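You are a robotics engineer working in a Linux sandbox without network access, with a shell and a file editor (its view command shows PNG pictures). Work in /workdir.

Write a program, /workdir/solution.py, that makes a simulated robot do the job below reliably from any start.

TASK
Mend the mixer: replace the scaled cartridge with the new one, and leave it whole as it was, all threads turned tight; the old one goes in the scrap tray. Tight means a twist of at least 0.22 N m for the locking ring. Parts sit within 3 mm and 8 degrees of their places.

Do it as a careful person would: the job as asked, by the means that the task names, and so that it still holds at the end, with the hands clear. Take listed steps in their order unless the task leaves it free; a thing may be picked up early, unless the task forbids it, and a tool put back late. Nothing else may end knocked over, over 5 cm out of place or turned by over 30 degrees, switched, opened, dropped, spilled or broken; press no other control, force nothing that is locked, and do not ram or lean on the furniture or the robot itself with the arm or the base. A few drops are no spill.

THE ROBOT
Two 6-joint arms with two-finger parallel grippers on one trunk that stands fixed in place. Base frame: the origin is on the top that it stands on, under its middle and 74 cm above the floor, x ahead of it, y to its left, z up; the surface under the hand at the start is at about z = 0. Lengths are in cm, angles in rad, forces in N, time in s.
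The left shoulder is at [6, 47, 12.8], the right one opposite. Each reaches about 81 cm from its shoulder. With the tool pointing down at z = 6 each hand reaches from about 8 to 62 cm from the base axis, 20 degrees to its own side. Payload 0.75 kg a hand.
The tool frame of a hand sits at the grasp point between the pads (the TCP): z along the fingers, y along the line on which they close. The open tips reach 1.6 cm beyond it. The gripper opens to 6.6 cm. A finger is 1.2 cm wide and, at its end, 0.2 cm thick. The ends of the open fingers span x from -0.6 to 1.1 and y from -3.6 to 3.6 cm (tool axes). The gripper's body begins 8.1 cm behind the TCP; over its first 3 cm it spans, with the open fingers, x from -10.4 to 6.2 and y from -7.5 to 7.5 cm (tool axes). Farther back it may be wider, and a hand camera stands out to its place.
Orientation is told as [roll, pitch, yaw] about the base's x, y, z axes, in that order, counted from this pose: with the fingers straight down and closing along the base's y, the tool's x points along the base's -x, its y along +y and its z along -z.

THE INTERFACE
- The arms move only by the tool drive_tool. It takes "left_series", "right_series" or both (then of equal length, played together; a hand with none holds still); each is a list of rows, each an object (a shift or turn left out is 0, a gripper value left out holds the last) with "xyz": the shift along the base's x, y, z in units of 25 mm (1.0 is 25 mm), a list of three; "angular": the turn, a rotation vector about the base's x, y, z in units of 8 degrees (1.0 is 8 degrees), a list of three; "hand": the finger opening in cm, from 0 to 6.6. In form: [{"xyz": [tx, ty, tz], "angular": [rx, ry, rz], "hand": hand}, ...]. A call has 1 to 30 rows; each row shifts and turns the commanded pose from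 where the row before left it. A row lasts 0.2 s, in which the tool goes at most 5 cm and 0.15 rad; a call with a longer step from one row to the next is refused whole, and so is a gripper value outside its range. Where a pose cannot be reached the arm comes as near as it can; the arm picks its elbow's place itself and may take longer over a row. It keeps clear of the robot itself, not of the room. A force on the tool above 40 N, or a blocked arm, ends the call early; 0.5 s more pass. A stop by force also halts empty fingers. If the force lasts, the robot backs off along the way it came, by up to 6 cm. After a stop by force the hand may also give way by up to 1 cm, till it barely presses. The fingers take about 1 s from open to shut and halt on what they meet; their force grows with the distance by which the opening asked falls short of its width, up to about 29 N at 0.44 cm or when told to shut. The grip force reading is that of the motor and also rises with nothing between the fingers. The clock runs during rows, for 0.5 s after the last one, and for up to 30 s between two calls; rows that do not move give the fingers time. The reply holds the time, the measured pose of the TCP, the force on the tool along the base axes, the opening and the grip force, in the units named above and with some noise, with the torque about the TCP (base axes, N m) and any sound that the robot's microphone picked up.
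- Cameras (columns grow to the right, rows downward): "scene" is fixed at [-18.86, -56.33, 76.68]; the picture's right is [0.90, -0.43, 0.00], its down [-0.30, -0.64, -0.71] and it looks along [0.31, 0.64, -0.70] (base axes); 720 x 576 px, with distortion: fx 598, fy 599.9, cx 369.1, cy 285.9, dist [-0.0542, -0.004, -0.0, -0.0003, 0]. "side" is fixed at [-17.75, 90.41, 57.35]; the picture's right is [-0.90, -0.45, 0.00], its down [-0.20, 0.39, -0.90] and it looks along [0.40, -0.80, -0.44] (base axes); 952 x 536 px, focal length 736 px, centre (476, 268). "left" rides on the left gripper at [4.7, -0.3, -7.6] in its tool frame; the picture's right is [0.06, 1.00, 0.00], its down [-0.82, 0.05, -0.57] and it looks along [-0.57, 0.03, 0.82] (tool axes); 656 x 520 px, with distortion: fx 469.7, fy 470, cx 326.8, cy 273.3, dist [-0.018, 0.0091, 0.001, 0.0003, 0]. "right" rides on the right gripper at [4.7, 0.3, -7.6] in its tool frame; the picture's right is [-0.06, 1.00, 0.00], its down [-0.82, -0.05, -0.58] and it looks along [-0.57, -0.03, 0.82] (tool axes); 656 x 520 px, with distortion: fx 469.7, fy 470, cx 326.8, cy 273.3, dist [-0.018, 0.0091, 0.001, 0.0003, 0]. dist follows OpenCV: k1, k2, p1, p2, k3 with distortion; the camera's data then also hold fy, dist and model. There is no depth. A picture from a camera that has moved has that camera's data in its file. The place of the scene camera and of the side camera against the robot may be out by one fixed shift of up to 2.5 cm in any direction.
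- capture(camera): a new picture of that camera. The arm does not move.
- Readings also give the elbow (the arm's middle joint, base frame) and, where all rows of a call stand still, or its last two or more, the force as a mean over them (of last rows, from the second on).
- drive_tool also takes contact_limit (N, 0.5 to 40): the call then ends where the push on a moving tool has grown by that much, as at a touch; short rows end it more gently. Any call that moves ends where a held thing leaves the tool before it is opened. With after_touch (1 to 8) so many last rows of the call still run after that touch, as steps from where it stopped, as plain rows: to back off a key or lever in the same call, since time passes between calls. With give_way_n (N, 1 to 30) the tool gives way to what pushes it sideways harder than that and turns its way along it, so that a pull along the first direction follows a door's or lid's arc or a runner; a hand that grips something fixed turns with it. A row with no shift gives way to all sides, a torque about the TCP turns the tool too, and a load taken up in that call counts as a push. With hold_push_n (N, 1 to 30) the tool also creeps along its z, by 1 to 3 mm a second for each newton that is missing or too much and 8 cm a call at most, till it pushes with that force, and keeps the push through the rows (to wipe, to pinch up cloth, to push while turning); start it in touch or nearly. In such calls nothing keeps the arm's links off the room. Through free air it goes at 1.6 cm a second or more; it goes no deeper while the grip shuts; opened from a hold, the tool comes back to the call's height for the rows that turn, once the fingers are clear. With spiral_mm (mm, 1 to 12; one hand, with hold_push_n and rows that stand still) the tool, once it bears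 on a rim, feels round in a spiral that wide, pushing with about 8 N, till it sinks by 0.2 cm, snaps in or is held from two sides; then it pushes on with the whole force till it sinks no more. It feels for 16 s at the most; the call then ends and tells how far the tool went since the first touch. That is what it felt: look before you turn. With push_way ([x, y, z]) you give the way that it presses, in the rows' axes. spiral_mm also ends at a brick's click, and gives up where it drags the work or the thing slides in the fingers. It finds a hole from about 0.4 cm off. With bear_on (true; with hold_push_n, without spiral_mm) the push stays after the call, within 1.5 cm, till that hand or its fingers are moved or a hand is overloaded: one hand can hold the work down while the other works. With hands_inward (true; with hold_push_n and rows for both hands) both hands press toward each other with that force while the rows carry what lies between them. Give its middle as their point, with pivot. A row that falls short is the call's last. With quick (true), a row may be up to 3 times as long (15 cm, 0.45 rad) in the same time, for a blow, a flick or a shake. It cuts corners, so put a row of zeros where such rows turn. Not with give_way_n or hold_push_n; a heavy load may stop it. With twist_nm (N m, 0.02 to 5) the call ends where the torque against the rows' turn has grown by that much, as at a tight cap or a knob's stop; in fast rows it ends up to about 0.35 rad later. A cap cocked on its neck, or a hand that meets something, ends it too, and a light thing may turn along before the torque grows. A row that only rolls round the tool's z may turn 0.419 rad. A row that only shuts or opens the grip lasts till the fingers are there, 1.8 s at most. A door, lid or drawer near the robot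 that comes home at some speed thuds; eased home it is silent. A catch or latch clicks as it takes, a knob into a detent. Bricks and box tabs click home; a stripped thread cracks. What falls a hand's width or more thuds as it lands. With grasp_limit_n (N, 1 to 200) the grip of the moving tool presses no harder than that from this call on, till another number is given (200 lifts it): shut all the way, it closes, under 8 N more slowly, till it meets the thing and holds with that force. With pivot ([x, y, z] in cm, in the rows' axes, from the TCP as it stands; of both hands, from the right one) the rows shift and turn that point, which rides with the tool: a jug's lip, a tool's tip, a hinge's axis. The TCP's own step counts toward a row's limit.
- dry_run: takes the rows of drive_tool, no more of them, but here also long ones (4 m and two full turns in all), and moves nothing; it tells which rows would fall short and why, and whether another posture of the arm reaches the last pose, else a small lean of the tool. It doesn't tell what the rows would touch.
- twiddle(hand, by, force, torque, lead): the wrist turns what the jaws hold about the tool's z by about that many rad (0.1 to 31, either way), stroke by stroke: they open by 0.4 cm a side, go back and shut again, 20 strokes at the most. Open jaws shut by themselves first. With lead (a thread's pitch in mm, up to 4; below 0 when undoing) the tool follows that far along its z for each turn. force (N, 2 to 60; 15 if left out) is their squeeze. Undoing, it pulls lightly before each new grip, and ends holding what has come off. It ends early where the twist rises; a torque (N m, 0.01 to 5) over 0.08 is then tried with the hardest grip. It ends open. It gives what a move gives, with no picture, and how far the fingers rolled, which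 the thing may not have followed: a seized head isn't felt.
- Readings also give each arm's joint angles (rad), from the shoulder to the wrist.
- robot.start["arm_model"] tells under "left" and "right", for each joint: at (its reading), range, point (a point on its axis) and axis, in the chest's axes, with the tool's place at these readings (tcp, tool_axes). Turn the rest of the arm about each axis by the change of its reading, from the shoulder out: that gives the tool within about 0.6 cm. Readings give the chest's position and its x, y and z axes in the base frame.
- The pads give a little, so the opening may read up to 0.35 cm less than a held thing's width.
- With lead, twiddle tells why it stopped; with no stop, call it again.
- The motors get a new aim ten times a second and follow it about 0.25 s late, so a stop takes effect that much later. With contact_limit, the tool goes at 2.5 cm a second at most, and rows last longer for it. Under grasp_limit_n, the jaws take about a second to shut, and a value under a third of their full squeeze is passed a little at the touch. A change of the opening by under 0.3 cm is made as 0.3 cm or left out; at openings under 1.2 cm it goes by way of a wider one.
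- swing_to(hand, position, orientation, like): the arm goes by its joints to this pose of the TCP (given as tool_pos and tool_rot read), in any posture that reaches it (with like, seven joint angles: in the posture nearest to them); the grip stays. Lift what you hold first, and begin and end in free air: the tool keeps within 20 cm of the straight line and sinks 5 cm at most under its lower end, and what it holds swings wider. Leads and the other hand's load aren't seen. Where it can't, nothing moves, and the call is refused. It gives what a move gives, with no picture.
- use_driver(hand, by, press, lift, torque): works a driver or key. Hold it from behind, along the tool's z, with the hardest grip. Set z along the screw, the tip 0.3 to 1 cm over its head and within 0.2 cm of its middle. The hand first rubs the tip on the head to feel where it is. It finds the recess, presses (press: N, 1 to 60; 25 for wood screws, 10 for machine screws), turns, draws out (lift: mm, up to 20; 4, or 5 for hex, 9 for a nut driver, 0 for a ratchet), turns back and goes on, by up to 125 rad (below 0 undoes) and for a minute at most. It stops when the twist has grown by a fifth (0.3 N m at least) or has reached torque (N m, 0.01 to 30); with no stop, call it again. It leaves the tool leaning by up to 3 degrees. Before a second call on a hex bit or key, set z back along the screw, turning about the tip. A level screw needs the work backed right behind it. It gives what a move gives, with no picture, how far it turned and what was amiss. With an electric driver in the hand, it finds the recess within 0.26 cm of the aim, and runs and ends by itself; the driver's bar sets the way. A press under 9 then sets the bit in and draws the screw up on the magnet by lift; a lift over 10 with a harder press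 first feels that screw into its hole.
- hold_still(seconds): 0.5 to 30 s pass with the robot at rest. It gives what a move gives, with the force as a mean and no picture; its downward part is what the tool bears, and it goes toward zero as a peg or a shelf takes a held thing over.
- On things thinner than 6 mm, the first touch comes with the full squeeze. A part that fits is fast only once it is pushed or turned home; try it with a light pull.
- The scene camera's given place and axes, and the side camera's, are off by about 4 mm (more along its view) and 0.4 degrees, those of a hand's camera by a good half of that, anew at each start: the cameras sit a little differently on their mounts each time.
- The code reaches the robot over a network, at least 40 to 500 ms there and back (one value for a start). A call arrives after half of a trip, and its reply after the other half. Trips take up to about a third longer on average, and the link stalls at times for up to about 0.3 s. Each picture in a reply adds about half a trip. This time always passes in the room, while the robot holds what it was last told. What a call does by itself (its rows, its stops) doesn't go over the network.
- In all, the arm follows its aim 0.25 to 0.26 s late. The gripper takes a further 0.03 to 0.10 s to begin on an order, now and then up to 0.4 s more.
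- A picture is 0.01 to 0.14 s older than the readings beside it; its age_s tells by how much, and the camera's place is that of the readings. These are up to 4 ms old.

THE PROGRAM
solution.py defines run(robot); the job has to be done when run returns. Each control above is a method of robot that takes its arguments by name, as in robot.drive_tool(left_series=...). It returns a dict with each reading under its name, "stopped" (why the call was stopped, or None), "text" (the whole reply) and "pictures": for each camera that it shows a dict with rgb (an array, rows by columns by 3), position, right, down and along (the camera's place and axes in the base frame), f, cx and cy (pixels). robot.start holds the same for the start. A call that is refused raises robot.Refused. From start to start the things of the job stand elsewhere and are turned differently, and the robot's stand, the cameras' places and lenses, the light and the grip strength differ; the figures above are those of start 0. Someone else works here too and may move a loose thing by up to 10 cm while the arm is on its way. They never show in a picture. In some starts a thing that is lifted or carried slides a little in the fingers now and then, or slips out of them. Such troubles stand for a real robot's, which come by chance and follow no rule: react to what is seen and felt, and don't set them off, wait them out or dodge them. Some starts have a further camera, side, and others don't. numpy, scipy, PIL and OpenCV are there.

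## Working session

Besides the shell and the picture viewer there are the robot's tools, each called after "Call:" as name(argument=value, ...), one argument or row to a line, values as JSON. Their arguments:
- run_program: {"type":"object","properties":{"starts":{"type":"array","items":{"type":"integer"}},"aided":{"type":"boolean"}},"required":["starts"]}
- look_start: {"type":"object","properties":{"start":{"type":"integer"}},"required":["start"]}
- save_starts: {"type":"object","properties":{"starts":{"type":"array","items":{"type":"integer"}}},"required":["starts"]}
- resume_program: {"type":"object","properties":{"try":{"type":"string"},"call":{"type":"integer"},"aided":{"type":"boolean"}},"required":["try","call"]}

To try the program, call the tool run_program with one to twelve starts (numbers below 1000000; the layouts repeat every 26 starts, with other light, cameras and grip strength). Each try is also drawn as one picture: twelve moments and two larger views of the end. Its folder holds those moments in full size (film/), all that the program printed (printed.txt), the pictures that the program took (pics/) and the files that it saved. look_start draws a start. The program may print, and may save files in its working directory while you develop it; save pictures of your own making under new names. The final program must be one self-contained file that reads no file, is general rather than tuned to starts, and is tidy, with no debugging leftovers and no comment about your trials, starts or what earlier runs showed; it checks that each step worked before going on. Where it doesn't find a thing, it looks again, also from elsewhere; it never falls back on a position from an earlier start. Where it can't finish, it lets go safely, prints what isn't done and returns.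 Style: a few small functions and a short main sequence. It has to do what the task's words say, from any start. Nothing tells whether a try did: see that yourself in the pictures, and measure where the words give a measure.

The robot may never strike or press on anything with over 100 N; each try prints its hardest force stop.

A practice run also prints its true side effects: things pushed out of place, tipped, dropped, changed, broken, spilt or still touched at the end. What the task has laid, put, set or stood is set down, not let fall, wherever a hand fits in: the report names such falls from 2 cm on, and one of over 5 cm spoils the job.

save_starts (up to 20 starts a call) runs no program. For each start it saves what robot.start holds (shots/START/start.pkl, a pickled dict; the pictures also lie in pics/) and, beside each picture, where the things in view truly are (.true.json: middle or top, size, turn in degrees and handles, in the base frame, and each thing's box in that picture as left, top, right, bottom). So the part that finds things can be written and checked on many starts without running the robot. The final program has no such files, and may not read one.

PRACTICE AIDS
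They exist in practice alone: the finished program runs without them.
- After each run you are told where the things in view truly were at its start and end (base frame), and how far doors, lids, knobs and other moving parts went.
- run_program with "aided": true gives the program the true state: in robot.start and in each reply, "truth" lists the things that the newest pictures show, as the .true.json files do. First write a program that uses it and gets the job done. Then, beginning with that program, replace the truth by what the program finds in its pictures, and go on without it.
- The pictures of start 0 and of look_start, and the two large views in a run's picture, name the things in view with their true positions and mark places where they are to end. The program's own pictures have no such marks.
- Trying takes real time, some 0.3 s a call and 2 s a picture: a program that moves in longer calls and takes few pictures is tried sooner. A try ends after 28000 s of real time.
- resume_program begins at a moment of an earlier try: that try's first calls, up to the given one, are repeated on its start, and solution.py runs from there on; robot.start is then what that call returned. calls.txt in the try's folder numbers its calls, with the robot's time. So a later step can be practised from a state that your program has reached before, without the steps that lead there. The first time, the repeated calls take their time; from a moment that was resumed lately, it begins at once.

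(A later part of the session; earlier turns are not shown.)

```bash
cd /workdir && cat src/d_*.py src/e_*.py
```

```text
# ---------------------------------------------------------------- seeing

def camera_pose(picture):
    return frame(picture["position"], [picture[axis] for axis in ("right", "down", "along")])


def sample(image, pixels):
    """The image's values at these pixels, zero outside of it."""
    count = pixels.size // 2
    table = np.resize(pixels.astype(np.float32), (count // 256 + 1, 256, 2))
    values = cv2.remap(image, table, None, cv2.INTER_LINEAR).reshape((-1,) + image.shape[2:])
    return values[:count].reshape(pixels.shape[:-1] + image.shape[2:])


class View:
    """A picture from a hand's camera, placed by the calibration of its arm."""

    def __init__(self, arm, picture):
        self.arm, self.q, self.rgb = arm, arm.q, picture["rgb"]
        self.focal = np.array([picture["f"], picture.get("fy", picture["f"])])
        self.centre = np.array([picture["cx"], picture["cy"]])
        self.distortion = np.array(picture.get("dist", np.zeros(5)), float)
        self.place()

    def place(self):
        self.tool = self.arm.tool_at(self.q)
        self.camera = self.tool @ self.arm.mount @ pose(self.arm.error[6:9], self.arm.error[9:12])
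        self.eye = self.camera[:3, 3]

    def project(self, points):
        local = (points - self.eye) @ self.camera[:3, :3]
        x, y = np.clip(np.moveaxis(local[..., :2] / np.maximum(local[..., 2:], 1e-6), -1, 0), -1.1, 1.1)
        k1, k2, p1, p2, k3 = self.distortion
        r = x * x + y * y
        scale = 1 + r * (k1 + r * (k2 + r * k3)) + 2 * (p1 * y + p2 * x)
        return np.stack([x * scale + p2 * r, y * scale + p1 * r], -1) * self.focal + self.centre

    def at_height(self, pixels, z):
        flat = cv2.undistortPoints(((pixels - self.centre) / self.focal)[:, None], np.eye(3), self.distortion)
        rays = np.c_[flat[:, 0], np.ones(len(flat))] @ self.camera[:3, :3].T
        return self.eye + rays * (z - self.eye[2]) / rays[:, 2:]

    def colours(self, blur=1.0):
        return cv2.GaussianBlur(self.rgb.astype(np.float32), (0, 0), blur)

    def edges(self, blur):
        """For each pixel a vector as long as its edge is strong, at twice the angle of that edge."""
        image = cv2.GaussianBlur(np.sqrt(self.rgb.astype(np.float32)), (0, 0), blur)
        gx, gy = (cv2.Sobel(image, -1, *order) * blur for order in ((1, 0), (0, 1)))
        power = (gx * gx + gy * gy).sum(2, keepdims=True)
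        return np.dstack([(gy * gy - gx * gx).sum(2), -2 * (gx * gy).sum(2)]) / (power + 1) ** 0.75


def match(view, edges, shape, T, moves):
    """How well the shape's outline lies on the picture's edges, for each of these small moves from T."""
    points, ways = shape.outline(apply(inv(T), view.eye))
    run = view.project(apply(T, points + 0.02 * ways)) - view.project(apply(T, points))
    angle = 2 * np.arctan2(run[:, 1], run[:, 0])
    turns = Rotation.from_rotvec(moves[:, 3:]).as_matrix().transpose(0, 2, 1)
    moved = apply(T, (points - shape.middle) @ turns + shape.middle + moves[:, None, :3])
    return (sample(edges, view.project(moved)) * np.c_[np.cos(angle), np.sin(angle)]).sum(2).mean(1)


def refine(view, shape, T, shift=0.2, rise=0.2, tilt=0.02, turn=0.06):
    """The pose near T, by about so much, in which the shape fits the picture best, and its score."""
    spread = np.array([shift, shift, rise, tilt, tilt, turn if len(shape.boxes) else 0])
    random, mean, scatter = np.random.default_rng(0), np.zeros(6), np.eye(6)
    for blur, rounds in ((3, 3), (2, 3), (1.2, 6)):
        edges = view.edges(blur)
        for _ in range(rounds):
            tries = random.multivariate_normal(mean, scatter, 400)
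            scores = match(view, edges, shape, shape.moved(T, mean * spread), (tries - mean) * spread)
            best = tries[np.argsort(scores - 0.01 * (tries ** 2).sum(1))[-40:]]
            mean, scatter = best.mean(0), 1.3 * np.cov(best.T)
    return shape.moved(T, mean * spread), scores.max()


def tint(view, points, colour):
    """How strongly the picture leans to this colour where these points lie."""
    seen = sample(view.colours(), view.project(points))
    return seen @ colour / (seen.sum(-1) + 30)


def locate(view, part, reach):
    """The pose of a part that stands within reach of its last place, and the score of that find."""
    shape, last = part.shape, part.pose
    if part is HANDLE:
        dots = find_dots(view, last[2, 3] + shape.height)
        return (last, 0) if dots is None else refine(view, shape, handle_pose(view, dots, last[2, 3] + shape.height))
    places = (last[:3, 3] + grid(reach, 0.2)).reshape(-1, 3)
    if part.colour is not None:
        toward = (view.eye - places) * [1, 1, 0]
        brim = places + toward / norm(toward, axis=1, keepdims=True) * (shape.radius - 0.2) + UP * shape.profile[1, 1]
        places = places[tint(view, brim, part.colour) > 1]
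    edges, patches, found = view.edges(2.5), np.round(places[:, :2] / 2.5) @ [1, 1000], [(0, last)]
    for patch in np.unique(patches):
        group = places[patches == patch]
        scores = match(view, edges, shape, pose(group.mean(0)), np.c_[group - group.mean(0), 0 * group])
        found.append((scores.max(), upright(group[scores.argmax()], yaw_of(last))))
    T = max(found, key=lambda pair: pair[0])[1]
    turns = np.radians([0, 23, 45, 68] if shape is CARTRIDGE else [0])
    fits = [refine(view, shape, turned(T, turn), tilt=0.005, turn=0.2) for turn in turns]
    return max(fits, key=lambda pair: pair[1]) if len(places) else (last, 0)


def lug_pose(view, T):
    """The cartridge's pose, known but for quarter turns, if its lug shows in outline."""
    for quarter in range(4):
        guess = turned(T, quarter * np.pi / 2)
        eye, tip = apply(inv(guess), view.eye), np.array([[-1.45, 0, 1.85]])
        if not BARREL.hides(tip, eye) and not BARREL.hides(tip, 2 * tip - eye):
            if tint(view, apply(guess, tip), BLUE) > 1:
                return guess
    return None


def hidden_by_mixer(view, points):
    x, y, z = (points[..., None, :] + (view.eye - points)[..., None, :] * np.linspace(0, 1, 60)[:, None]).T
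    arms = (x < 0) & (x > -11.5) & (abs(y) < 1.9) & (abs(z - 12.7) > 2.7) & (z > 5)
    return ((z < 18) & (arms | (np.hypot(x, y) < 2.9))).any(0).T


def find_tray(view, near):
    """The middle of the tray's floor, as far as that shows, and the room round it."""
    cells = near * [1, 1, 0] + grid(22, 0.25) + UP * 1.6
    regions, count = label(binary_opening(tint(view, cells, YELLOW) > 1, np.ones((3, 3))))
    found = [(0, near)]
    for number in range(1, count + 1):
        hull = cv2.convexHull(cv2.findNonZero(np.uint8(regions == number)))
        room = distance_transform_edt(cv2.fillConvexPoly(np.zeros(regions.shape, np.uint8), hull, 1)) / 4
        if np.sum(regions == number) > 400:
            found.append((room.max(), cells[room > room.max() - 0.3].mean(0) * [1, 1, 0]))
    return max(found, key=lambda pair: pair[0])[::-1]


def find_dots(view, z):
    """The pixels of the handle's red and blue dot, if these show at about this height."""
    red, green, blue = np.moveaxis(view.colours(), 2, 0)
    total = red + green + blue + 30
    blobs = []
    for mask in ((red - np.maximum(green, blue)) / total > 0.17, (blue - red) / total > 0.1):
        _, _, stats, centres = cv2.connectedComponentsWithStats(mask.astype(np.uint8))
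        blobs.append(list(zip(centres[1:], stats[1:, 4])))
    for hot, hot_area in blobs[0]:
        for cold, cold_area in blobs[1]:
            pair = np.array([hot, cold])
            sized = all(0.05 < area / norm(hot - cold) ** 2 < 0.6 for area in (hot_area, cold_area))
            if sized and 0.55 < norm(np.subtract(*view.at_height(pair, z))) < 1.05:
                return pair
    return None


def handle_pose(view, dots, z):
    hot, cold = view.at_height(dots, z)
    return upright((hot + cold) / 2, np.arctan2(cold[0] - hot[0], hot[1] - cold[1])) @ pose(-DOTS.mean(0))


def block_edges(view, reach):
    """Points on the wooden block's outline, the pixels where that edge shows, and its normals there."""
    (a, b, height), along = BLOCK, np.linspace(-0.85, 0.85, 24)[:, None]
    sides = np.array([[a, 0, 0], [-a, 0, 0], [0, b, 0], [0, -b, 0]])
    points = np.vstack([side + along * sides[2 * (side[0] != 0)] + UP * height * (side @ (view.eye - side) < 0)
                        for side in sides])
    outward = np.repeat(0.1 * np.sign(sides), len(along), 0)
    pixels = view.project(points)
    normals = (view.project(points + np.cross(UP, outward)) - pixels)[:, ::-1] * [1, -1]
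    normals *= np.sign(np.sum(normals * (view.project(points + outward) - pixels), 1, keepdims=True))
    normals /= norm(normals, axis=1, keepdims=True) + 1e-9
    colours = view.colours(0.8)
    hue = 400 * colours @ np.float32([0.7, 0.3, -1]) / (colours.sum(2) + 30)  # blind to shade, but coarse
    wood, offsets = hue if reach > 3 else colours @ np.float32([1, 0.3, -1.1]), np.arange(-reach, reach + 0.1, 0.25)
    lines = pixels[:, None] + normals[:, None] * offsets[:, None]
    drop = sample(wood, lines - normals[:, None]) - sample(wood, lines + normals[:, None])
    best = drop.argmax(1)
    pixels = pixels + normals * offsets[best, None]
    lit = sample(colours.mean(2), pixels[:, None] + normals[:, None] * np.arange(-6, 7, 3)[:, None]).min(1) > 35
    good = (drop.max(1) > 8) & (abs(offsets[best]) < reach) & lit & ~hidden_by_mixer(view, points)
    return points[good], pixels[good], normals[good]


def calibrate(arm, views):
    """Fits the errors of the arm and its camera, and the place of the base, to views of the whole mixer."""
    spread = np.r_[[0.035] * 6, [0.2] * 3, [0.005] * 3, 3, 3, 0.1]
    first, points = arm.error.copy(), DOTS + UP * HANDLE.seat
    dots = [find_dots(view, points[0, 2]) for view in views]

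    def misfit(error, edges):
        arm.error = error
        errors = [(error - first) / spread]
        for view, pair, edge in zip(views, dots, edges):
            view.place()
            if pair is not None:
                errors.append(1.5 * (view.project(points) - pair).ravel())
            if edge:
                errors.append(0.5 * np.sum((view.project(edge[0]) - edge[1]) * edge[2], 1))
        return np.concatenate(errors)

    for reach in (0, 30, 15, 6, 3):
        edges = [reach and block_edges(view, reach) for view in views]
        fit = least_squares(misfit, arm.error, args=(edges,), loss="soft_l1", f_scale=1.5, x_scale=spread, max_nfev=15)
        errors = misfit(fit.x, edges)
    return len(errors), np.median(abs(errors))
# ---------------------------------------------------------------- the bench

CELLS = grid(45, 0.5)


def gripper(opening):
    """Points on the fingers, the rail and the cameras, in the tool's frame."""
    joints = [(0.6, opening / 2 + 0.3, 1.6), (1.7, opening / 2 + 1.4, -1.7), (2.8, opening / 2 + 2.7, -5), (2, 7.5, -8.1)]
    finger = np.vstack([np.linspace(a, b, 3) for a, b in zip(joints, joints[1:])])
    cameras = np.vstack([np.linspace((6.2, 2, -7.5), (2, 2, -8), 3), np.linspace((-10.4, 2, -11), (-2, 2, -9), 5)])
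    half = np.vstack([finger, finger * [-1, 1, 1], cameras])
    return np.vstack([half, half * [1, -1, 1]])


def table_colours(view):
    """The logarithm of the colour that each cell shows, or nan where the view does not get there."""
    pixels = view.project(CELLS)
    column, row = np.moveaxis(pixels - view.centre, -1, 0)
    between_fingers = (row < -135) | (abs(column) < 110 + 0.35 * np.maximum(0, row + 60))
    inside = ((pixels > 2) & (pixels < np.array(view.rgb.shape[1::-1]) - 3)).all(-1)
    shown = between_fingers & inside & ~hidden_by_mixer(view, CELLS)
    return np.where(shown[..., None], np.log(sample(view.colours(1.5), pixels) + 5), np.nan)


class Bench:
    """A map of the heights of what stands on the table, from views all round the mixer."""

    def __init__(self, views, base):
        colours = np.ma.masked_invalid([table_colours(view) for view in views])
        light = colours.mean(-1, keepdims=True)
        features = np.ma.concatenate([(colours - light) / 0.04, light / 0.55], -1)
        x, y = CELLS[..., 0], CELLS[..., 1]
        ahead, aside, _ = np.moveaxis(apply(inv(base), CELLS), -1, 0)
        usual = np.ma.median(np.ma.median(features, 0)[(np.hypot(x, y) < 28) & (ahead > 0)], 0)
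        bare = (abs(features - usual).max(-1) < 1).mean(0)
        yellow = ((colours[..., 0] - colours[..., 2]).mean(0) > 0.7).filled(False)
        block, pole = (abs(x) < BLOCK[0]) & (abs(y) < BLOCK[1]), np.hypot(ahead, aside)
        strange = (bare < 0.5).filled(False) & (distance_transform_edt(~block & ~yellow) > 4) & (pole > 8) & (ahead > 1)
        self.bare = binary_opening((bare >= 0.5).filled(False), np.ones((5, 5)))
        self.height = np.select(
            [binary_opening(strange, np.ones((8, 8))) | (np.hypot(np.maximum(ahead, 0), aside) < 2.5), np.hypot(x, y) < 2.3,
             (x < 0) & (x > -11.5) & (abs(y) < 1.5), pole < 4.7, block | yellow, ~self.bare],
            [30, 12.3, 10, 9, 2.8, 1], -1)
        self.tray = None

    def room(self, points, mover):
        """The clearance of each set of points from everything but the part that is being moved."""
        height = self.height.copy()
        for part in PARTS:
            if part is not mover:
                top = part.pose[2, 3] + (6.6 if part.shape is CARTRIDGE else part.shape.height)
                height = np.maximum(height, np.where(part.shape.covers(apply(inv(part.pose), CELLS)), top, -1))
        field = distance_transform_edt(np.arange(30) > height[..., None], sampling=(0.5, 0.5, 1))
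        x, y, z = np.moveaxis((points - CELLS[0, 0]) * [2, 2, 1], -1, 0)
        return -np.log(np.exp(-3 * map_coordinates(field, [y, x, z], order=1, mode="nearest")).sum(-1)) / 3

    def free_spot(self, arms, part, held):
        """Where to stand a held part: clear of everything, and in easy reach of these arms."""
        cells = CELLS[::3, ::3][distance_transform_edt(self.bare)[::3, ::3] > 8]
        cells = [cell for cell in cells if all(arm.ceiling(cell) > 11 for arm in arms)]
        spots = np.array([upright(cell, yaw) for cell in cells for yaw in np.radians([0, -60, -120, 60])])
        if not cells:
            raise Trouble(f"there is no free place for the {part.name}")
        lever = np.linspace((0, 0, 0), (-8 if part is HANDLE else 0, 0, 0), 5)
        bulk = np.vstack([apply(inv(held), gripper(OPEN)), circle(part.shape.radius, 0, 8), lever])
        room = self.room(bulk @ spots[:, :3, :3].transpose(0, 2, 1) + spots[:, None, :3, 3], part)
        span = np.max([norm((spots[:, :3, 3] - arm.shoulder)[:, :2], axis=1) for arm in arms], 0)
        merit = np.minimum(room, 2.5) - 0.02 * span - 0.02 * norm(spots[:, :3, 3], axis=1) + 0.1 * spots[:, 0, 0]
        merit -= 0.2 * np.maximum(0, 9 - norm(spots[:, :3, 3] - NEW.pose[:3, 3], axis=1)) * (part is not NEW)
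        for spot in spots[np.argsort(-merit)]:
            if arms[0].reaches(spot @ inv(held)):
                return spot
        raise Trouble(f"there is no place in reach for the {part.name}")


def lookout(arm, yaw, z):
    """A pose from which the hand's camera sees the whole mixer, or None."""
    for back in range(6, 26, 2):
        pitch = np.clip(np.arctan2(back + 4.7, z - 1.4) - 0.62, 0, 0.4)
        T = upright(UP * z, yaw) @ pose((-back, 0, 0), (0, -pitch, 0)) @ DOWNWARD
        if arm.stretch(T) < REACH - 1:
            return T if arm.reaches(T) else None
    return None


def views_from(arm, poses):
    views = []
    for T in poses:
        if T is not None:
            arm.move(T)
            views.append(arm.look())
    return views


def park(arm):
    side = np.sign(arm.points[0, 1])
    arm.travel(arm.base @ upright((16, 29 * side, 30), -side * 1.6) @ DOWNWARD)


def find_mixer(arm):
    """Ties the arm to the mixer's frame, roughly, by the dots on the handle."""
    z = HANDLE.seat + DOTS[0, 2]
    for at, yaw in (((16, 22, 32), -90), ((16, 14, 30), -90), ((8, 16, 32), -45), ((22, 18, 32), -130), ((16, 30, 32), -90)):
        view, = views_from(arm, [upright(at, np.radians(yaw)) @ DOWNWARD])
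        dots = find_dots(view, z)
        if dots is not None:
            base = inv(handle_pose(view, dots, z))
            arm.error[12:] = base[0, 3], base[1, 3], yaw_of(base)
            return view
    raise Trouble("the mixer is nowhere to be seen")


def survey(left, right):
    """Calibrates both arms on the mixer, maps the bench, and finds the new cartridge and the tray."""
    right.swing((20, -30, 34), 0)
    left.swing((20, 30, 34), 0)
    views = [find_mixer(left)]
    rounds = ((-225, 28), (-180, 22), (-135, 28), (-90, 21), (-45, 27), (0, 22), (45, 25), (90, 22))
    views += views_from(left, [lookout(left, np.radians(yaw), z) for yaw, z in rounds])
    calibrate(left, views)
    views += views_from(left, [upright((-3, 8, 30), np.radians(yaw)) @ DOWNWARD for yaw in (80, 20, -40, -150, -200)])
    bench = Bench(views, left.base)
    park(left)
    right.error[12:] = left.error[12:]
    toward = np.arctan2(*-right.shoulder[1::-1])
    rounds = ((-35, 26), (-15, 19), (0, 28), (25, 19), (50, 26), (10, 22))
    others = views_from(right, [lookout(right, toward + np.radians(yaw), z) for yaw, z in rounds])
    calibrate(right, others)
    park(right)
    others.append(right.look())
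    for part in PARTS:
        part.pose = pose(UP * part.seat)
    NEW.pose = pose((0, -8, 0))
    NEW.pose, score = max((locate(view, NEW, 32) for view in views + others), key=lambda pair: pair[1])
    bench.tray, room = max((find_tray(view, np.array([0, -22, 0])) for view in views + others), key=lambda pair: pair[1])
    return bench
```

```bash
cd /workdir && cat src/f_*.py src/g_*.py; cat dev/hook.py; cat solution.py; cat dev/o.sh; cat dev/v.py; cat dev/sub.py
```

```text
# ---------------------------------------------------------------- taking and setting down

SEEN = 0.9  # the least score of a true find


def grasp_pose(part, T, turn=0.0):
    return turned(raised(T, part.grip), turn) @ DOWNWARD


def hover(arm, at, yaw, z=13, back=0):
    """The pose over a place, at this yaw or the nearest that the wrist allows."""
    for turn in (0, 0.5, -0.5):
        T = upright(at * [1, 1, 0], yaw + turn) @ pose((-back, 0, 0))
        T = raised(T, min(z, arm.ceiling(T[:3, 3]) - 0.5)) @ DOWNWARD
        if T[2, 3] > 8 and arm.reaches(T):
            return T
    return None


def search(arm, part, yaw):
    """Finds a part on the table, near its last place; looks from other sides and from higher up if need be."""
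    for turn, z, back in ((0, 15, 2), (0, 24, 6), (2.1, 24, 5), (-2.1, 24, 5), (3.1, 24, 5), (1, 24, 0), (-1, 24, 0)):
        T = hover(arm, part.pose[:3, 3], yaw + turn, z if norm(part.pose[:2, 3]) > 14 else max(z, 21), back)
        if T is not None:
            arm.travel(T, OPEN)
            found, score = locate(arm.look(), part, 13)
            if score > SEEN:
                part.pose = found
                return
    raise Trouble(f"the {part.name} is nowhere to be seen")


def find_lug(arm):
    """Looks down on the new cartridge from one side after another, till its lug shows."""
    for quarter in np.argsort(abs(wrapped(yaw_of(NEW.pose) + np.arange(4) * np.pi / 2 - yaw_of(arm.tool)))):
        T = hover(arm, NEW.pose[:3, 3], yaw_of(NEW.pose) + quarter * np.pi / 2, 14.5, 1)
        if T is not None:
            arm.travel(T)
            view = arm.look()
            found, score = locate(view, NEW, 2)
            lug = lug_pose(view, found) if score > SEEN else None
            if lug is not None:
                NEW.pose = lug
                return
    raise Trouble("the new cartridge's lug does not show")


def best_turn(arm, bench, part):
    """How to turn the hand against a part on the table: with room round it, and so that it can be fitted."""
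    turns = np.radians([0, 180] if part is HANDLE else np.arange(-180, 180, 15))
    if arm.side == "left":
        turns = [turn for turn in turns if arm.reaches(grasp_pose(part, pose(UP * part.seat), turn))]
    turns = np.array([turn for turn in turns if arm.reaches(grasp_pose(part, part.pose, turn))])
    if not len(turns):
        raise Trouble(f"the {arm.side} hand does not get at the {part.name}")
    room = bench.room(np.array([apply(grasp_pose(part, part.pose, turn), gripper(part.width + 2.2)) for turn in turns]), part)
    return turns[np.argmax(np.minimum(room, 2) - 0.1 * abs(turns))]


def close_on(arm, part):
    """Grips the part; goes a little higher if the fingers have caught what is under it, lower if nothing."""
    for _ in range(3):
        arm.grip(0)
        if abs(arm.opening - part.width) < 0.35:
            arm.load, arm.held = part, inv(arm.tool) @ part.pose
            return
        goal = raised(arm.tool, 0.25 * np.sign(arm.opening - part.width))
        arm.grip(min(OPEN, part.width + 2))
        arm.move(raised(goal, 1.5))
        arm.descend(goal, 0.5)
    raise Trouble(f"the fingers missed the {part.name}")


def check_hold(arm):
    """Measures how the part lies in the fingers."""
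    view = arm.look()
    arm.load.pose, score = refine(view, arm.load.shape, arm.tool @ arm.held, tilt=0.03)
    arm.held = inv(arm.tool) @ arm.load.pose


def let_go(arm):
    part, arm.load = arm.load, None
    part.pose = arm.tool @ arm.held
    arm.grip(min(OPEN, part.width + 2))
    arm.move(raised(arm.tool, 4))


def pick_up(arm, bench, part):
    """Takes a part from the table, following it if someone has moved it."""
    search(arm, part, yaw_of(part.pose) if arm.side == "left" else np.pi / 2)
    if part is NEW and arm.side == "left":
        find_lug(arm)
    turn = best_turn(arm, bench, part)
    arm.travel(raised(grasp_pose(part, part.pose, turn), 4), min(OPEN, part.width + 2.2))
    for height in (1.5, 0):
        found, score = refine(arm.look(), part.shape, part.pose, shift=0.3, tilt=0.005)
        if score < SEEN:
            raise Trouble(f"the {part.name} is no longer there")
        part.pose = found
        if not arm.descend(raised(grasp_pose(part, part.pose, turn), height)):
            raise Trouble(f"the hand met something on its way to the {part.name}")
    arm.settle(grasp_pose(part, part.pose, turn))
    close_on(arm, part)
    arm.move(raised(arm.tool, 4))


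def touch_down(arm, goal):
    """Lowers the load till the table bears it."""
    if arm.descend(raised(goal, 1), 1.5):
        for _ in range(14):
            arm.push(-0.15 * UP)
            if arm.force[2] > 7:
                return
    raise Trouble(f"the {arm.load.name} did not come to stand")


def set_down(arm, spot):
    part, goal = arm.load, spot @ inv(arm.held)
    arm.travel(raised(goal, 5))
    check_hold(arm)
    touch_down(arm, spot @ inv(arm.held))
    let_go(arm)
    part.pose = upright(part.pose[:3, 3], yaw_of(part.pose))


def bin_it(arm, bench):
    """Stands the held cartridge in the tray, wherever that is now."""
    yaw = np.arctan2(*(bench.tray - arm.shoulder)[1::-1])
    for turn, z in ((0, 20), (0, 24), (1.5, 24), (-1.5, 24)):
        T = hover(arm, bench.tray, yaw + turn, z, 7)
        if T is not None:
            arm.travel(T)
            middle, room = find_tray(arm.look(), bench.tray)
            if room > 3:
                bench.tray = middle
                return set_down(arm, upright(middle + 0.4 * UP, yaw_of(arm.tool @ arm.held)))
    raise Trouble("the scrap tray is nowhere to be seen")
# ---------------------------------------------------------------- work on the mixer

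def reach_for(arm, part, yaw=0.0):
    """Brings the open fingers round a part on the mixer, and notes exactly where it sits."""
    arm.travel(upright(21 * UP, yaw) @ DOWNWARD, min(OPEN, part.width + 2))
    part.pose = pose(UP * part.seat)
    for height in (1.6, 0):
        if not arm.descend(raised(grasp_pose(part, part.pose, yaw - yaw_of(part.pose)), height), 1.5 if height else 0.6):
            raise Trouble(f"the hand met something on its way to the {part.name}")
        part.pose, score = refine(arm.look(), part.shape, pose(UP * part.seat), 0.12, 0.12, 0.005)
        if score < SEEN:
            raise Trouble(f"the {part.name} is not on the mixer")
    part.home = part.pose


def lift_off(arm):
    """Draws the held part straight up, clear of the mixer."""
    start, part = arm.tool, arm.load
    for height in np.arange(0.6, max(part.mouth, 17 * (part is not OLD)) - part.seat + 1.5, 1.0):
        arm.move(raised(start, height))
        if arm.force[2] < -25:
            raise Trouble(f"the {arm.load.name} does not come off")


def roll(arm, angle, **options):
    """Rolls the wrist to this angle, following the thread."""
    lead = PITCH * (angle - arm.q[5]) / (2 * np.pi) if arm.load else 0
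    aim = arm.aim + arm.joints_for(raised(arm.tool, lead)) - arm.q
    arm.drive(np.r_[aim[:5], angle], **options)


def regrip(arm, angle):
    """Lets go of the ring, rolls the wrist to this angle and grips the ring again."""
    RING.pose, arm.load = upright(np.r_[RING.home[:2, 3], (arm.tool @ arm.held)[2, 3]]), None
    arm.grip(5.4)
    roll(arm, angle)
    arm.settle(grasp_pose(RING, RING.pose, yaw_of(arm.tool)))
    close_on(arm, RING)


def unscrew(arm):
    for _ in range(8):
        regrip(arm, -ROLL_RANGE)
        roll(arm, ROLL_RANGE)
        z, aim = arm.tool[2, 3], arm.aim
        for _ in range(5):
            arm.push(UP * 0.3)
            if arm.tool[2, 3] > z + 0.5:
                return
            if arm.force[2] < -12:
                break
        arm.drive(aim)
    raise Trouble("the locking ring does not come off its thread")


def screw_tight(arm):
    """Turns the ring down till the twist rises, then makes sure that it is tight."""
    for _ in range(8):
        regrip(arm, ROLL_RANGE)
        arm.push(-0.15 * UP)
        roll(arm, ROLL_RANGE - 0.3)
        running = arm.twist
        roll(arm, 0.3 - ROLL_RANGE, twist_nm=0.25)
        if arm.stopped:
            for _ in range(12):
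                arm.drive(arm.aim - [0, 0, 0, 0, 0, 0.02])
                if arm.twist - running > 0.3:
                    arm.drive(np.r_[arm.aim[:5], arm.q[5]])
                    return
    raise Trouble("the locking ring does not get tight")


def take_off(arm, part):
    reach_for(arm, part)
    close_on(arm, part)
    if part is RING:
        unscrew(arm)
    lift_off(arm)
    if part is RING:
        arm.move(upright(arm.tool[:3, 3]) @ DOWNWARD)
        arm.held = inv(arm.tool) @ upright((arm.tool @ arm.held)[:3, 3])


def put_on(arm, part):
    """Lines the held part up over its place and lowers it there."""
    home = OLD.home if part is NEW else part.home
    above = 18 - part.seat if part is not NEW else 4
    arm.travel(raised(home @ inv(arm.held), above))
    check_hold(arm)
    goal = home @ inv(arm.held)
    mouth = raised(goal, part.mouth - part.seat + 0.3)
    arm.descend(mouth, 0.7)
    arm.settle(mouth)
    arm.sounds = ""
    for _ in range(40):
        arm.push(-0.25 * UP)
        if arm.force[2] > (24 if part in (HANDLE, SHROUD) else 10) or "snap" in arm.sounds:
            break
    return (arm.tool - goal)[2, 3]


def refit(arm, part):
    short = put_on(arm, part)
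    print(part.name, "short by", short, arm.sounds)
    arm.push(UP * min(0.5, arm.force[2] / 30))
    if part is RING:
        screw_tight(arm)
    let_go(arm)
    part.pose, score = refine(arm.look(), part.shape, pose(UP * part.seat), 0.12, 0.3, 0.02)
    print(part.name, "sits at", part.pose[:3, 3], score)


def run(robot):
    left, right = Arm(robot, "left"), Arm(robot, "right")
    bench = survey(left, right)
    for part in (HANDLE, SHROUD, LIMITER, RING):
        take_off(left, part)
        set_down(left, bench.free_spot([left], part, left.held))
    take_off(left, OLD)
    if left.ceiling(bench.tray) > 12:
        bin_it(left, bench)
    else:
        set_down(left, bench.free_spot([left, right], OLD, left.held))
        park(left)
        pick_up(right, bench, OLD)
        bin_it(right, bench)
        park(right)
    if left.ceiling(NEW.pose[:3, 3]) < 12:
        park(left)
        pick_up(right, bench, NEW)
        set_down(right, bench.free_spot([right, left], NEW, right.held))
        park(right)
    for part in (NEW, RING, LIMITER, SHROUD, HANDLE):
        pick_up(left, bench, part)
        refit(left, part)
    park(left)
"""dev logging around sol.py"""
import sys,pickle,time,traceback,inspect,numpy as np,cv2
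import sol
from sol import *
np.set_printoptions(precision=2,suppress=True,linewidth=200)
VIEWS=[];CALLS=[];STATE={};FITS=[];LAST={}
KEY={'handle':'handle','shroud':'shroud','heat limiter':'limiter','locking ring':'locking','scaled cartridge':'scaled','new cartridge':'new'}
def where():
    f=sys._getframe(2); names=[]
    while f:
        if f.f_code.co_filename.endswith(('sol.py','solution.py')) and f.f_code.co_name not in('run','drive','read','look','<genexpr>','<module>','<listcomp>','<lambda>'): names.append(f.f_code.co_name)
        f=f.f_back
    return '>'.join(names[::-1])
def true_pose(o):
    n=o['name']; M=STATE['M']
    return pose(np.array(o['centre'])-M,UP*np.radians(o['yaw']+90))@pose([3 if 'handle' in n else .15 if 'cartridge' in n else 0,0,-o['size'][2]/2])
def short(o):
    T=true_pose(o); return f"{o['name'].split()[-1] if 'cartr' not in o['name'] else o['name'][:3]} {T[:3,3]} yaw={wrapped(yaw_of(T))*57.3:.0f} tilt={o.get('tilt')}"
def note(truth):
    if not truth: return
    STATE['truth']=truth
    if 'M' not in STATE:
        o=[o for o in truth if 'shroud' in o['name']]
        if not o: return
        STATE['M']=np.array(o[0]['centre'])*[1,1,0]
    out=[]
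    for o in truth:
        if any(k in o['name'] for k in list(KEY.values())+['tray']):
            s=short(o)
            if LAST.get(o['name'])!=s: out.append(s)
            LAST[o['name']]=s
    return ' | '.join(out)
def install(robot,verbose=True):
    sys.stdout=open('out.txt','w',buffering=1); STATE['t0']=time.time()
    print(note(robot.start.get('truth')))
    read,look=Arm.read,Arm.look
    def read2(self,r):
        load=self.load
        try: read(self,r)
        finally:
          if hasattr(self,'aim'):
            STATE['n']=STATE.get('n',0)+1; STATE[self.side]=self
            T=self.tool; w=where(); tr=note(r.get('truth'))
            CALLS.append(dict(n=STATE['n'],side=self.side,t=r['t'],q=self.q,aim=self.aim,F=self.force,T=np.array(r[self.side+'_torque']),w=self.opening,where=w,stopped=r['stopped'],tool=T,truth=r.get('truth'),load=load and load.name,held=self.held))
            extra={k:str(v)[:300] for k,v in r.items() if k in('stopped','heard') and v}; odd=[l for l in r['text'].split('\n') if any(x in l for x in('short','reach','clear','could'))]; extra.update({'odd':odd} if odd else {})
            foot=f" foot={(T@self.held)[:3,3]}" if load else ''
            if verbose: print(f"#{STATE['n']} {self.side[0]} {r['t']:.0f} {w} p={T[:3,3]} tilt={np.degrees(T[:2,2]).round(1)} yaw={np.degrees(yaw_of(T)):.0f} F={self.force} Tz={self.twist} w={self.opening}{foot}",extra or '',('T: '+tr) if tr else '')
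    def look2(self):
        cap=self.robot.capture; got={}
        class P:
            def capture(_,**k): got.update(cap(**k)); return got
        robot=self.robot; self.robot=P()
        try: v=look(self)
        finally: self.robot=robot
        STATE['n']=STATE.get('n',0)+1
        v.tag=where(); v.truth=got.get('truth'); v.opening=self.opening; v.n=STATE['n']; v.i=len(VIEWS); VIEWS.append(v); tr=note(v.truth)
        if verbose: print(f"#{STATE['n']} VIEW {len(VIEWS)-1} {v.tag}",('T: '+tr) if tr else '')
        return v
    Arm.read,Arm.look=read2,look2
    Arm.__getstate__=lambda s:{k:v for k,v in s.__dict__.items() if k not in('robot','reply','load')}
    def wrap(name):
        f=getattr(sol,name)
        def g(*a,**k):
            STATE['depth']=STATE.get('depth',0)+1
            try: r=f(*a,**k)
            finally: STATE['depth']-=1
            if not STATE['depth']:
                if name in('refine','locate'):
                    shape=a[1].shape if name=='locate' else a[1]; T=r[0]
                    FITS.append(dict(view=a[0].i,shape=shape,T=T,score=r[1],kind=name,prior=a[2] if name=='refine' else a[1].pose,part=a[1].name if name=='locate' else None))
                    print(f'   {name} v{a[0].i} {T[:3,3]} yaw={np.degrees(yaw_of(T)):.1f} tilt={np.degrees(T[:2,2]).round(1)} score={r[1]:.2f}')
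                elif name=='lug_pose': print('   lug',None if r is None else np.degrees(yaw_of(r)))
                elif name=='calibrate': print('   calibrate',r,np.degrees(a[0].error[:6]),a[0].error[6:])
                else: print('  ',name,r)
            return r
        setattr(sol,name,g)
    for n in('refine','locate','lug_pose','calibrate','find_tray'): wrap(n)
    init=Bench.__init__
    def init2(self,*a): init(self,*a); STATE['bench']=self
    Bench.__init__=init2
def dump(**k):
    for v in VIEWS: v.rgb=None if 0 else v.rgb
    pickle.dump(dict(views=VIEWS,calls=CALLS,fits=FITS,L=STATE.get('left'),R=STATE.get('right'),bench=STATE.get('bench'),M=STATE.get('M'),parts=[(p.pose,p.home) for p in PARTS],**k),open('log.pkl','wb'))
    print('END real',round(time.time()-STATE['t0']),'calls',STATE.get('n'))
def go(robot,f):
    install(robot)
    try: f(robot)
    except BaseException: traceback.print_exc(file=sys.stdout)
    finally: dump(start=robot.start.get('truth'))
import sys; sys.path.insert(0,'/workdir/dev')
import hook, sol
def run(robot): hook.go(robot, sol.run)
#!/bin/bash
# o.sh RUN START [from to]: compact log
f=/workdir/runs/$1_start$2/out.txt
sed -E -e 's/  +/ /g; s/\[ /[/g; s/ \]/]/g; s/ tilt=None//g; s/>(move|grip)//; s/([a-z_]+>)+([a-z_]+>[a-z_]+ )/\2/; s/np.float64//g; s/tilt=/t/g; s/yaw=/y/g; s/ p=/ /; s/score=/s/' $f | grep -vE '^ *(File|~|\^|try:|Traceback|self\.|raise)' | awk -v a=${3:-0} -v b=${4:-99999} '/^#/{n=substr($1,2)+0} n>=a&&n<=b' | cut -c1-${W:-330}
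import sys,pickle,glob; sys.path.insert(0,'/workdir/dev')
import sol; from sol import *
from mont import mont
from vis import zoom,draw
np.set_printoptions(precision=2,suppress=True,linewidth=200)
def load(run,s=''): return pickle.load(open(sorted(glob.glob(f'/workdir/runs/{run}_start{s}{"*" if s=="" else ""}/log.pkl'))[-1],'rb'))
def bright(v): return np.clip((v.rgb/255.)**.7*280,0,255).astype(np.uint8)
def pic(v,tag=''):
    im=bright(v)[...,::-1].copy(); cv2.putText(im,tag,(5,22),0,0.7,(0,255,255),2); return im
def over(v,X,c=None,half=None,size=384,r=1.1,tag=''):
    u=v.project(X) if len(X) else None
    if half is None: half=max(np.ptp(np.clip(u,0,660),axis=0).max()*.58,20)
    c=(np.clip(u,0,660).min(0)+np.clip(u,0,660).max(0))/2 if c is None else v.project(c)
    im,M=zoom(bright(v),c,half,size/2/half)
    if len(X): draw(im,u,M=M,r=r)
    im=cv2.resize(im,(size,size)); cv2.putText(im,tag,(5,18),0,0.55,(0,255,255),2); return im
def save(ims,cols,w=None): cv2.imwrite('/workdir/out/a.png',mont(ims,cols,w))
if __name__=='__main__':
    V=load(sys.argv[1],sys.argv[2])['views']; cols,w=int(sys.argv[3]),int(sys.argv[4]); sel=sys.argv[5:]
    save([pic(v,f'{i} {v.tag[-40:]}') for i,v in enumerate(V) if not sel or str(i) in sel or any(not s.isdigit() and s in v.tag for s in sel)],cols,w or None)
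def sub(f,a,b):
    import glob
    f=glob.glob(f'/workdir/src/{f}_*.py')[0]
    s=open(f).read(); assert s.count(a)==1,(f,s.count(a),a); open(f,'w').write(s.replace(a,b,1))
```

View /workdir/start0/pics/000_scene.png

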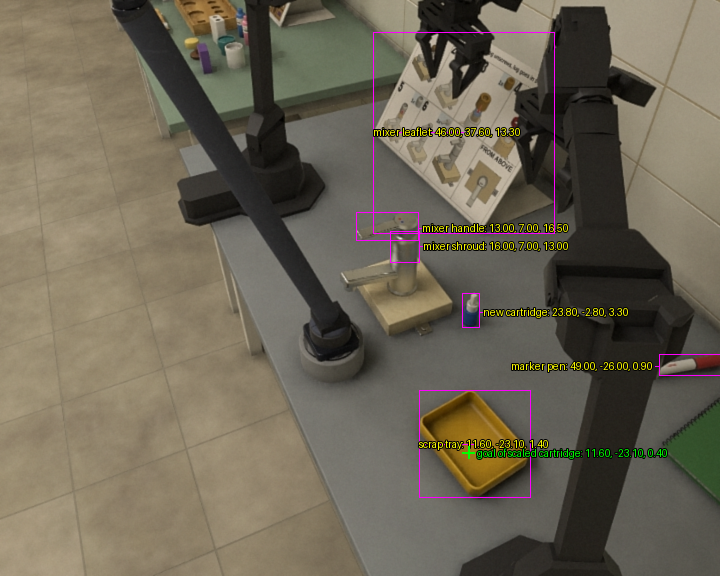

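```bash
cd /workdir && ls runs | tail -30; ls runs/015_start13; cat runs/015_start13/printed.txt | tail -20; nproc; free -g
```

```text
002_start0
003_start0
003_start2
003_start8
004_start2
004_start8
005_start2
006_start2
007_start2
008_start2
009_start2
010_start2
011_start2
012_start13
012_start18
012_start5
012_start7
013_start13
013_start18
013_start5
013_start7
014_start0
014_start13
014_start5
014_start7
015_start0
015_start13
015_start2
015_start7
calls.txt
film
film.png
log.pkl
out.txt
pics
printed.txt
solution.py
2
               total        used        free      shared  buff/cache   available
Mem:               3           0           3           0           0           3
Swap:              0           0           0
```

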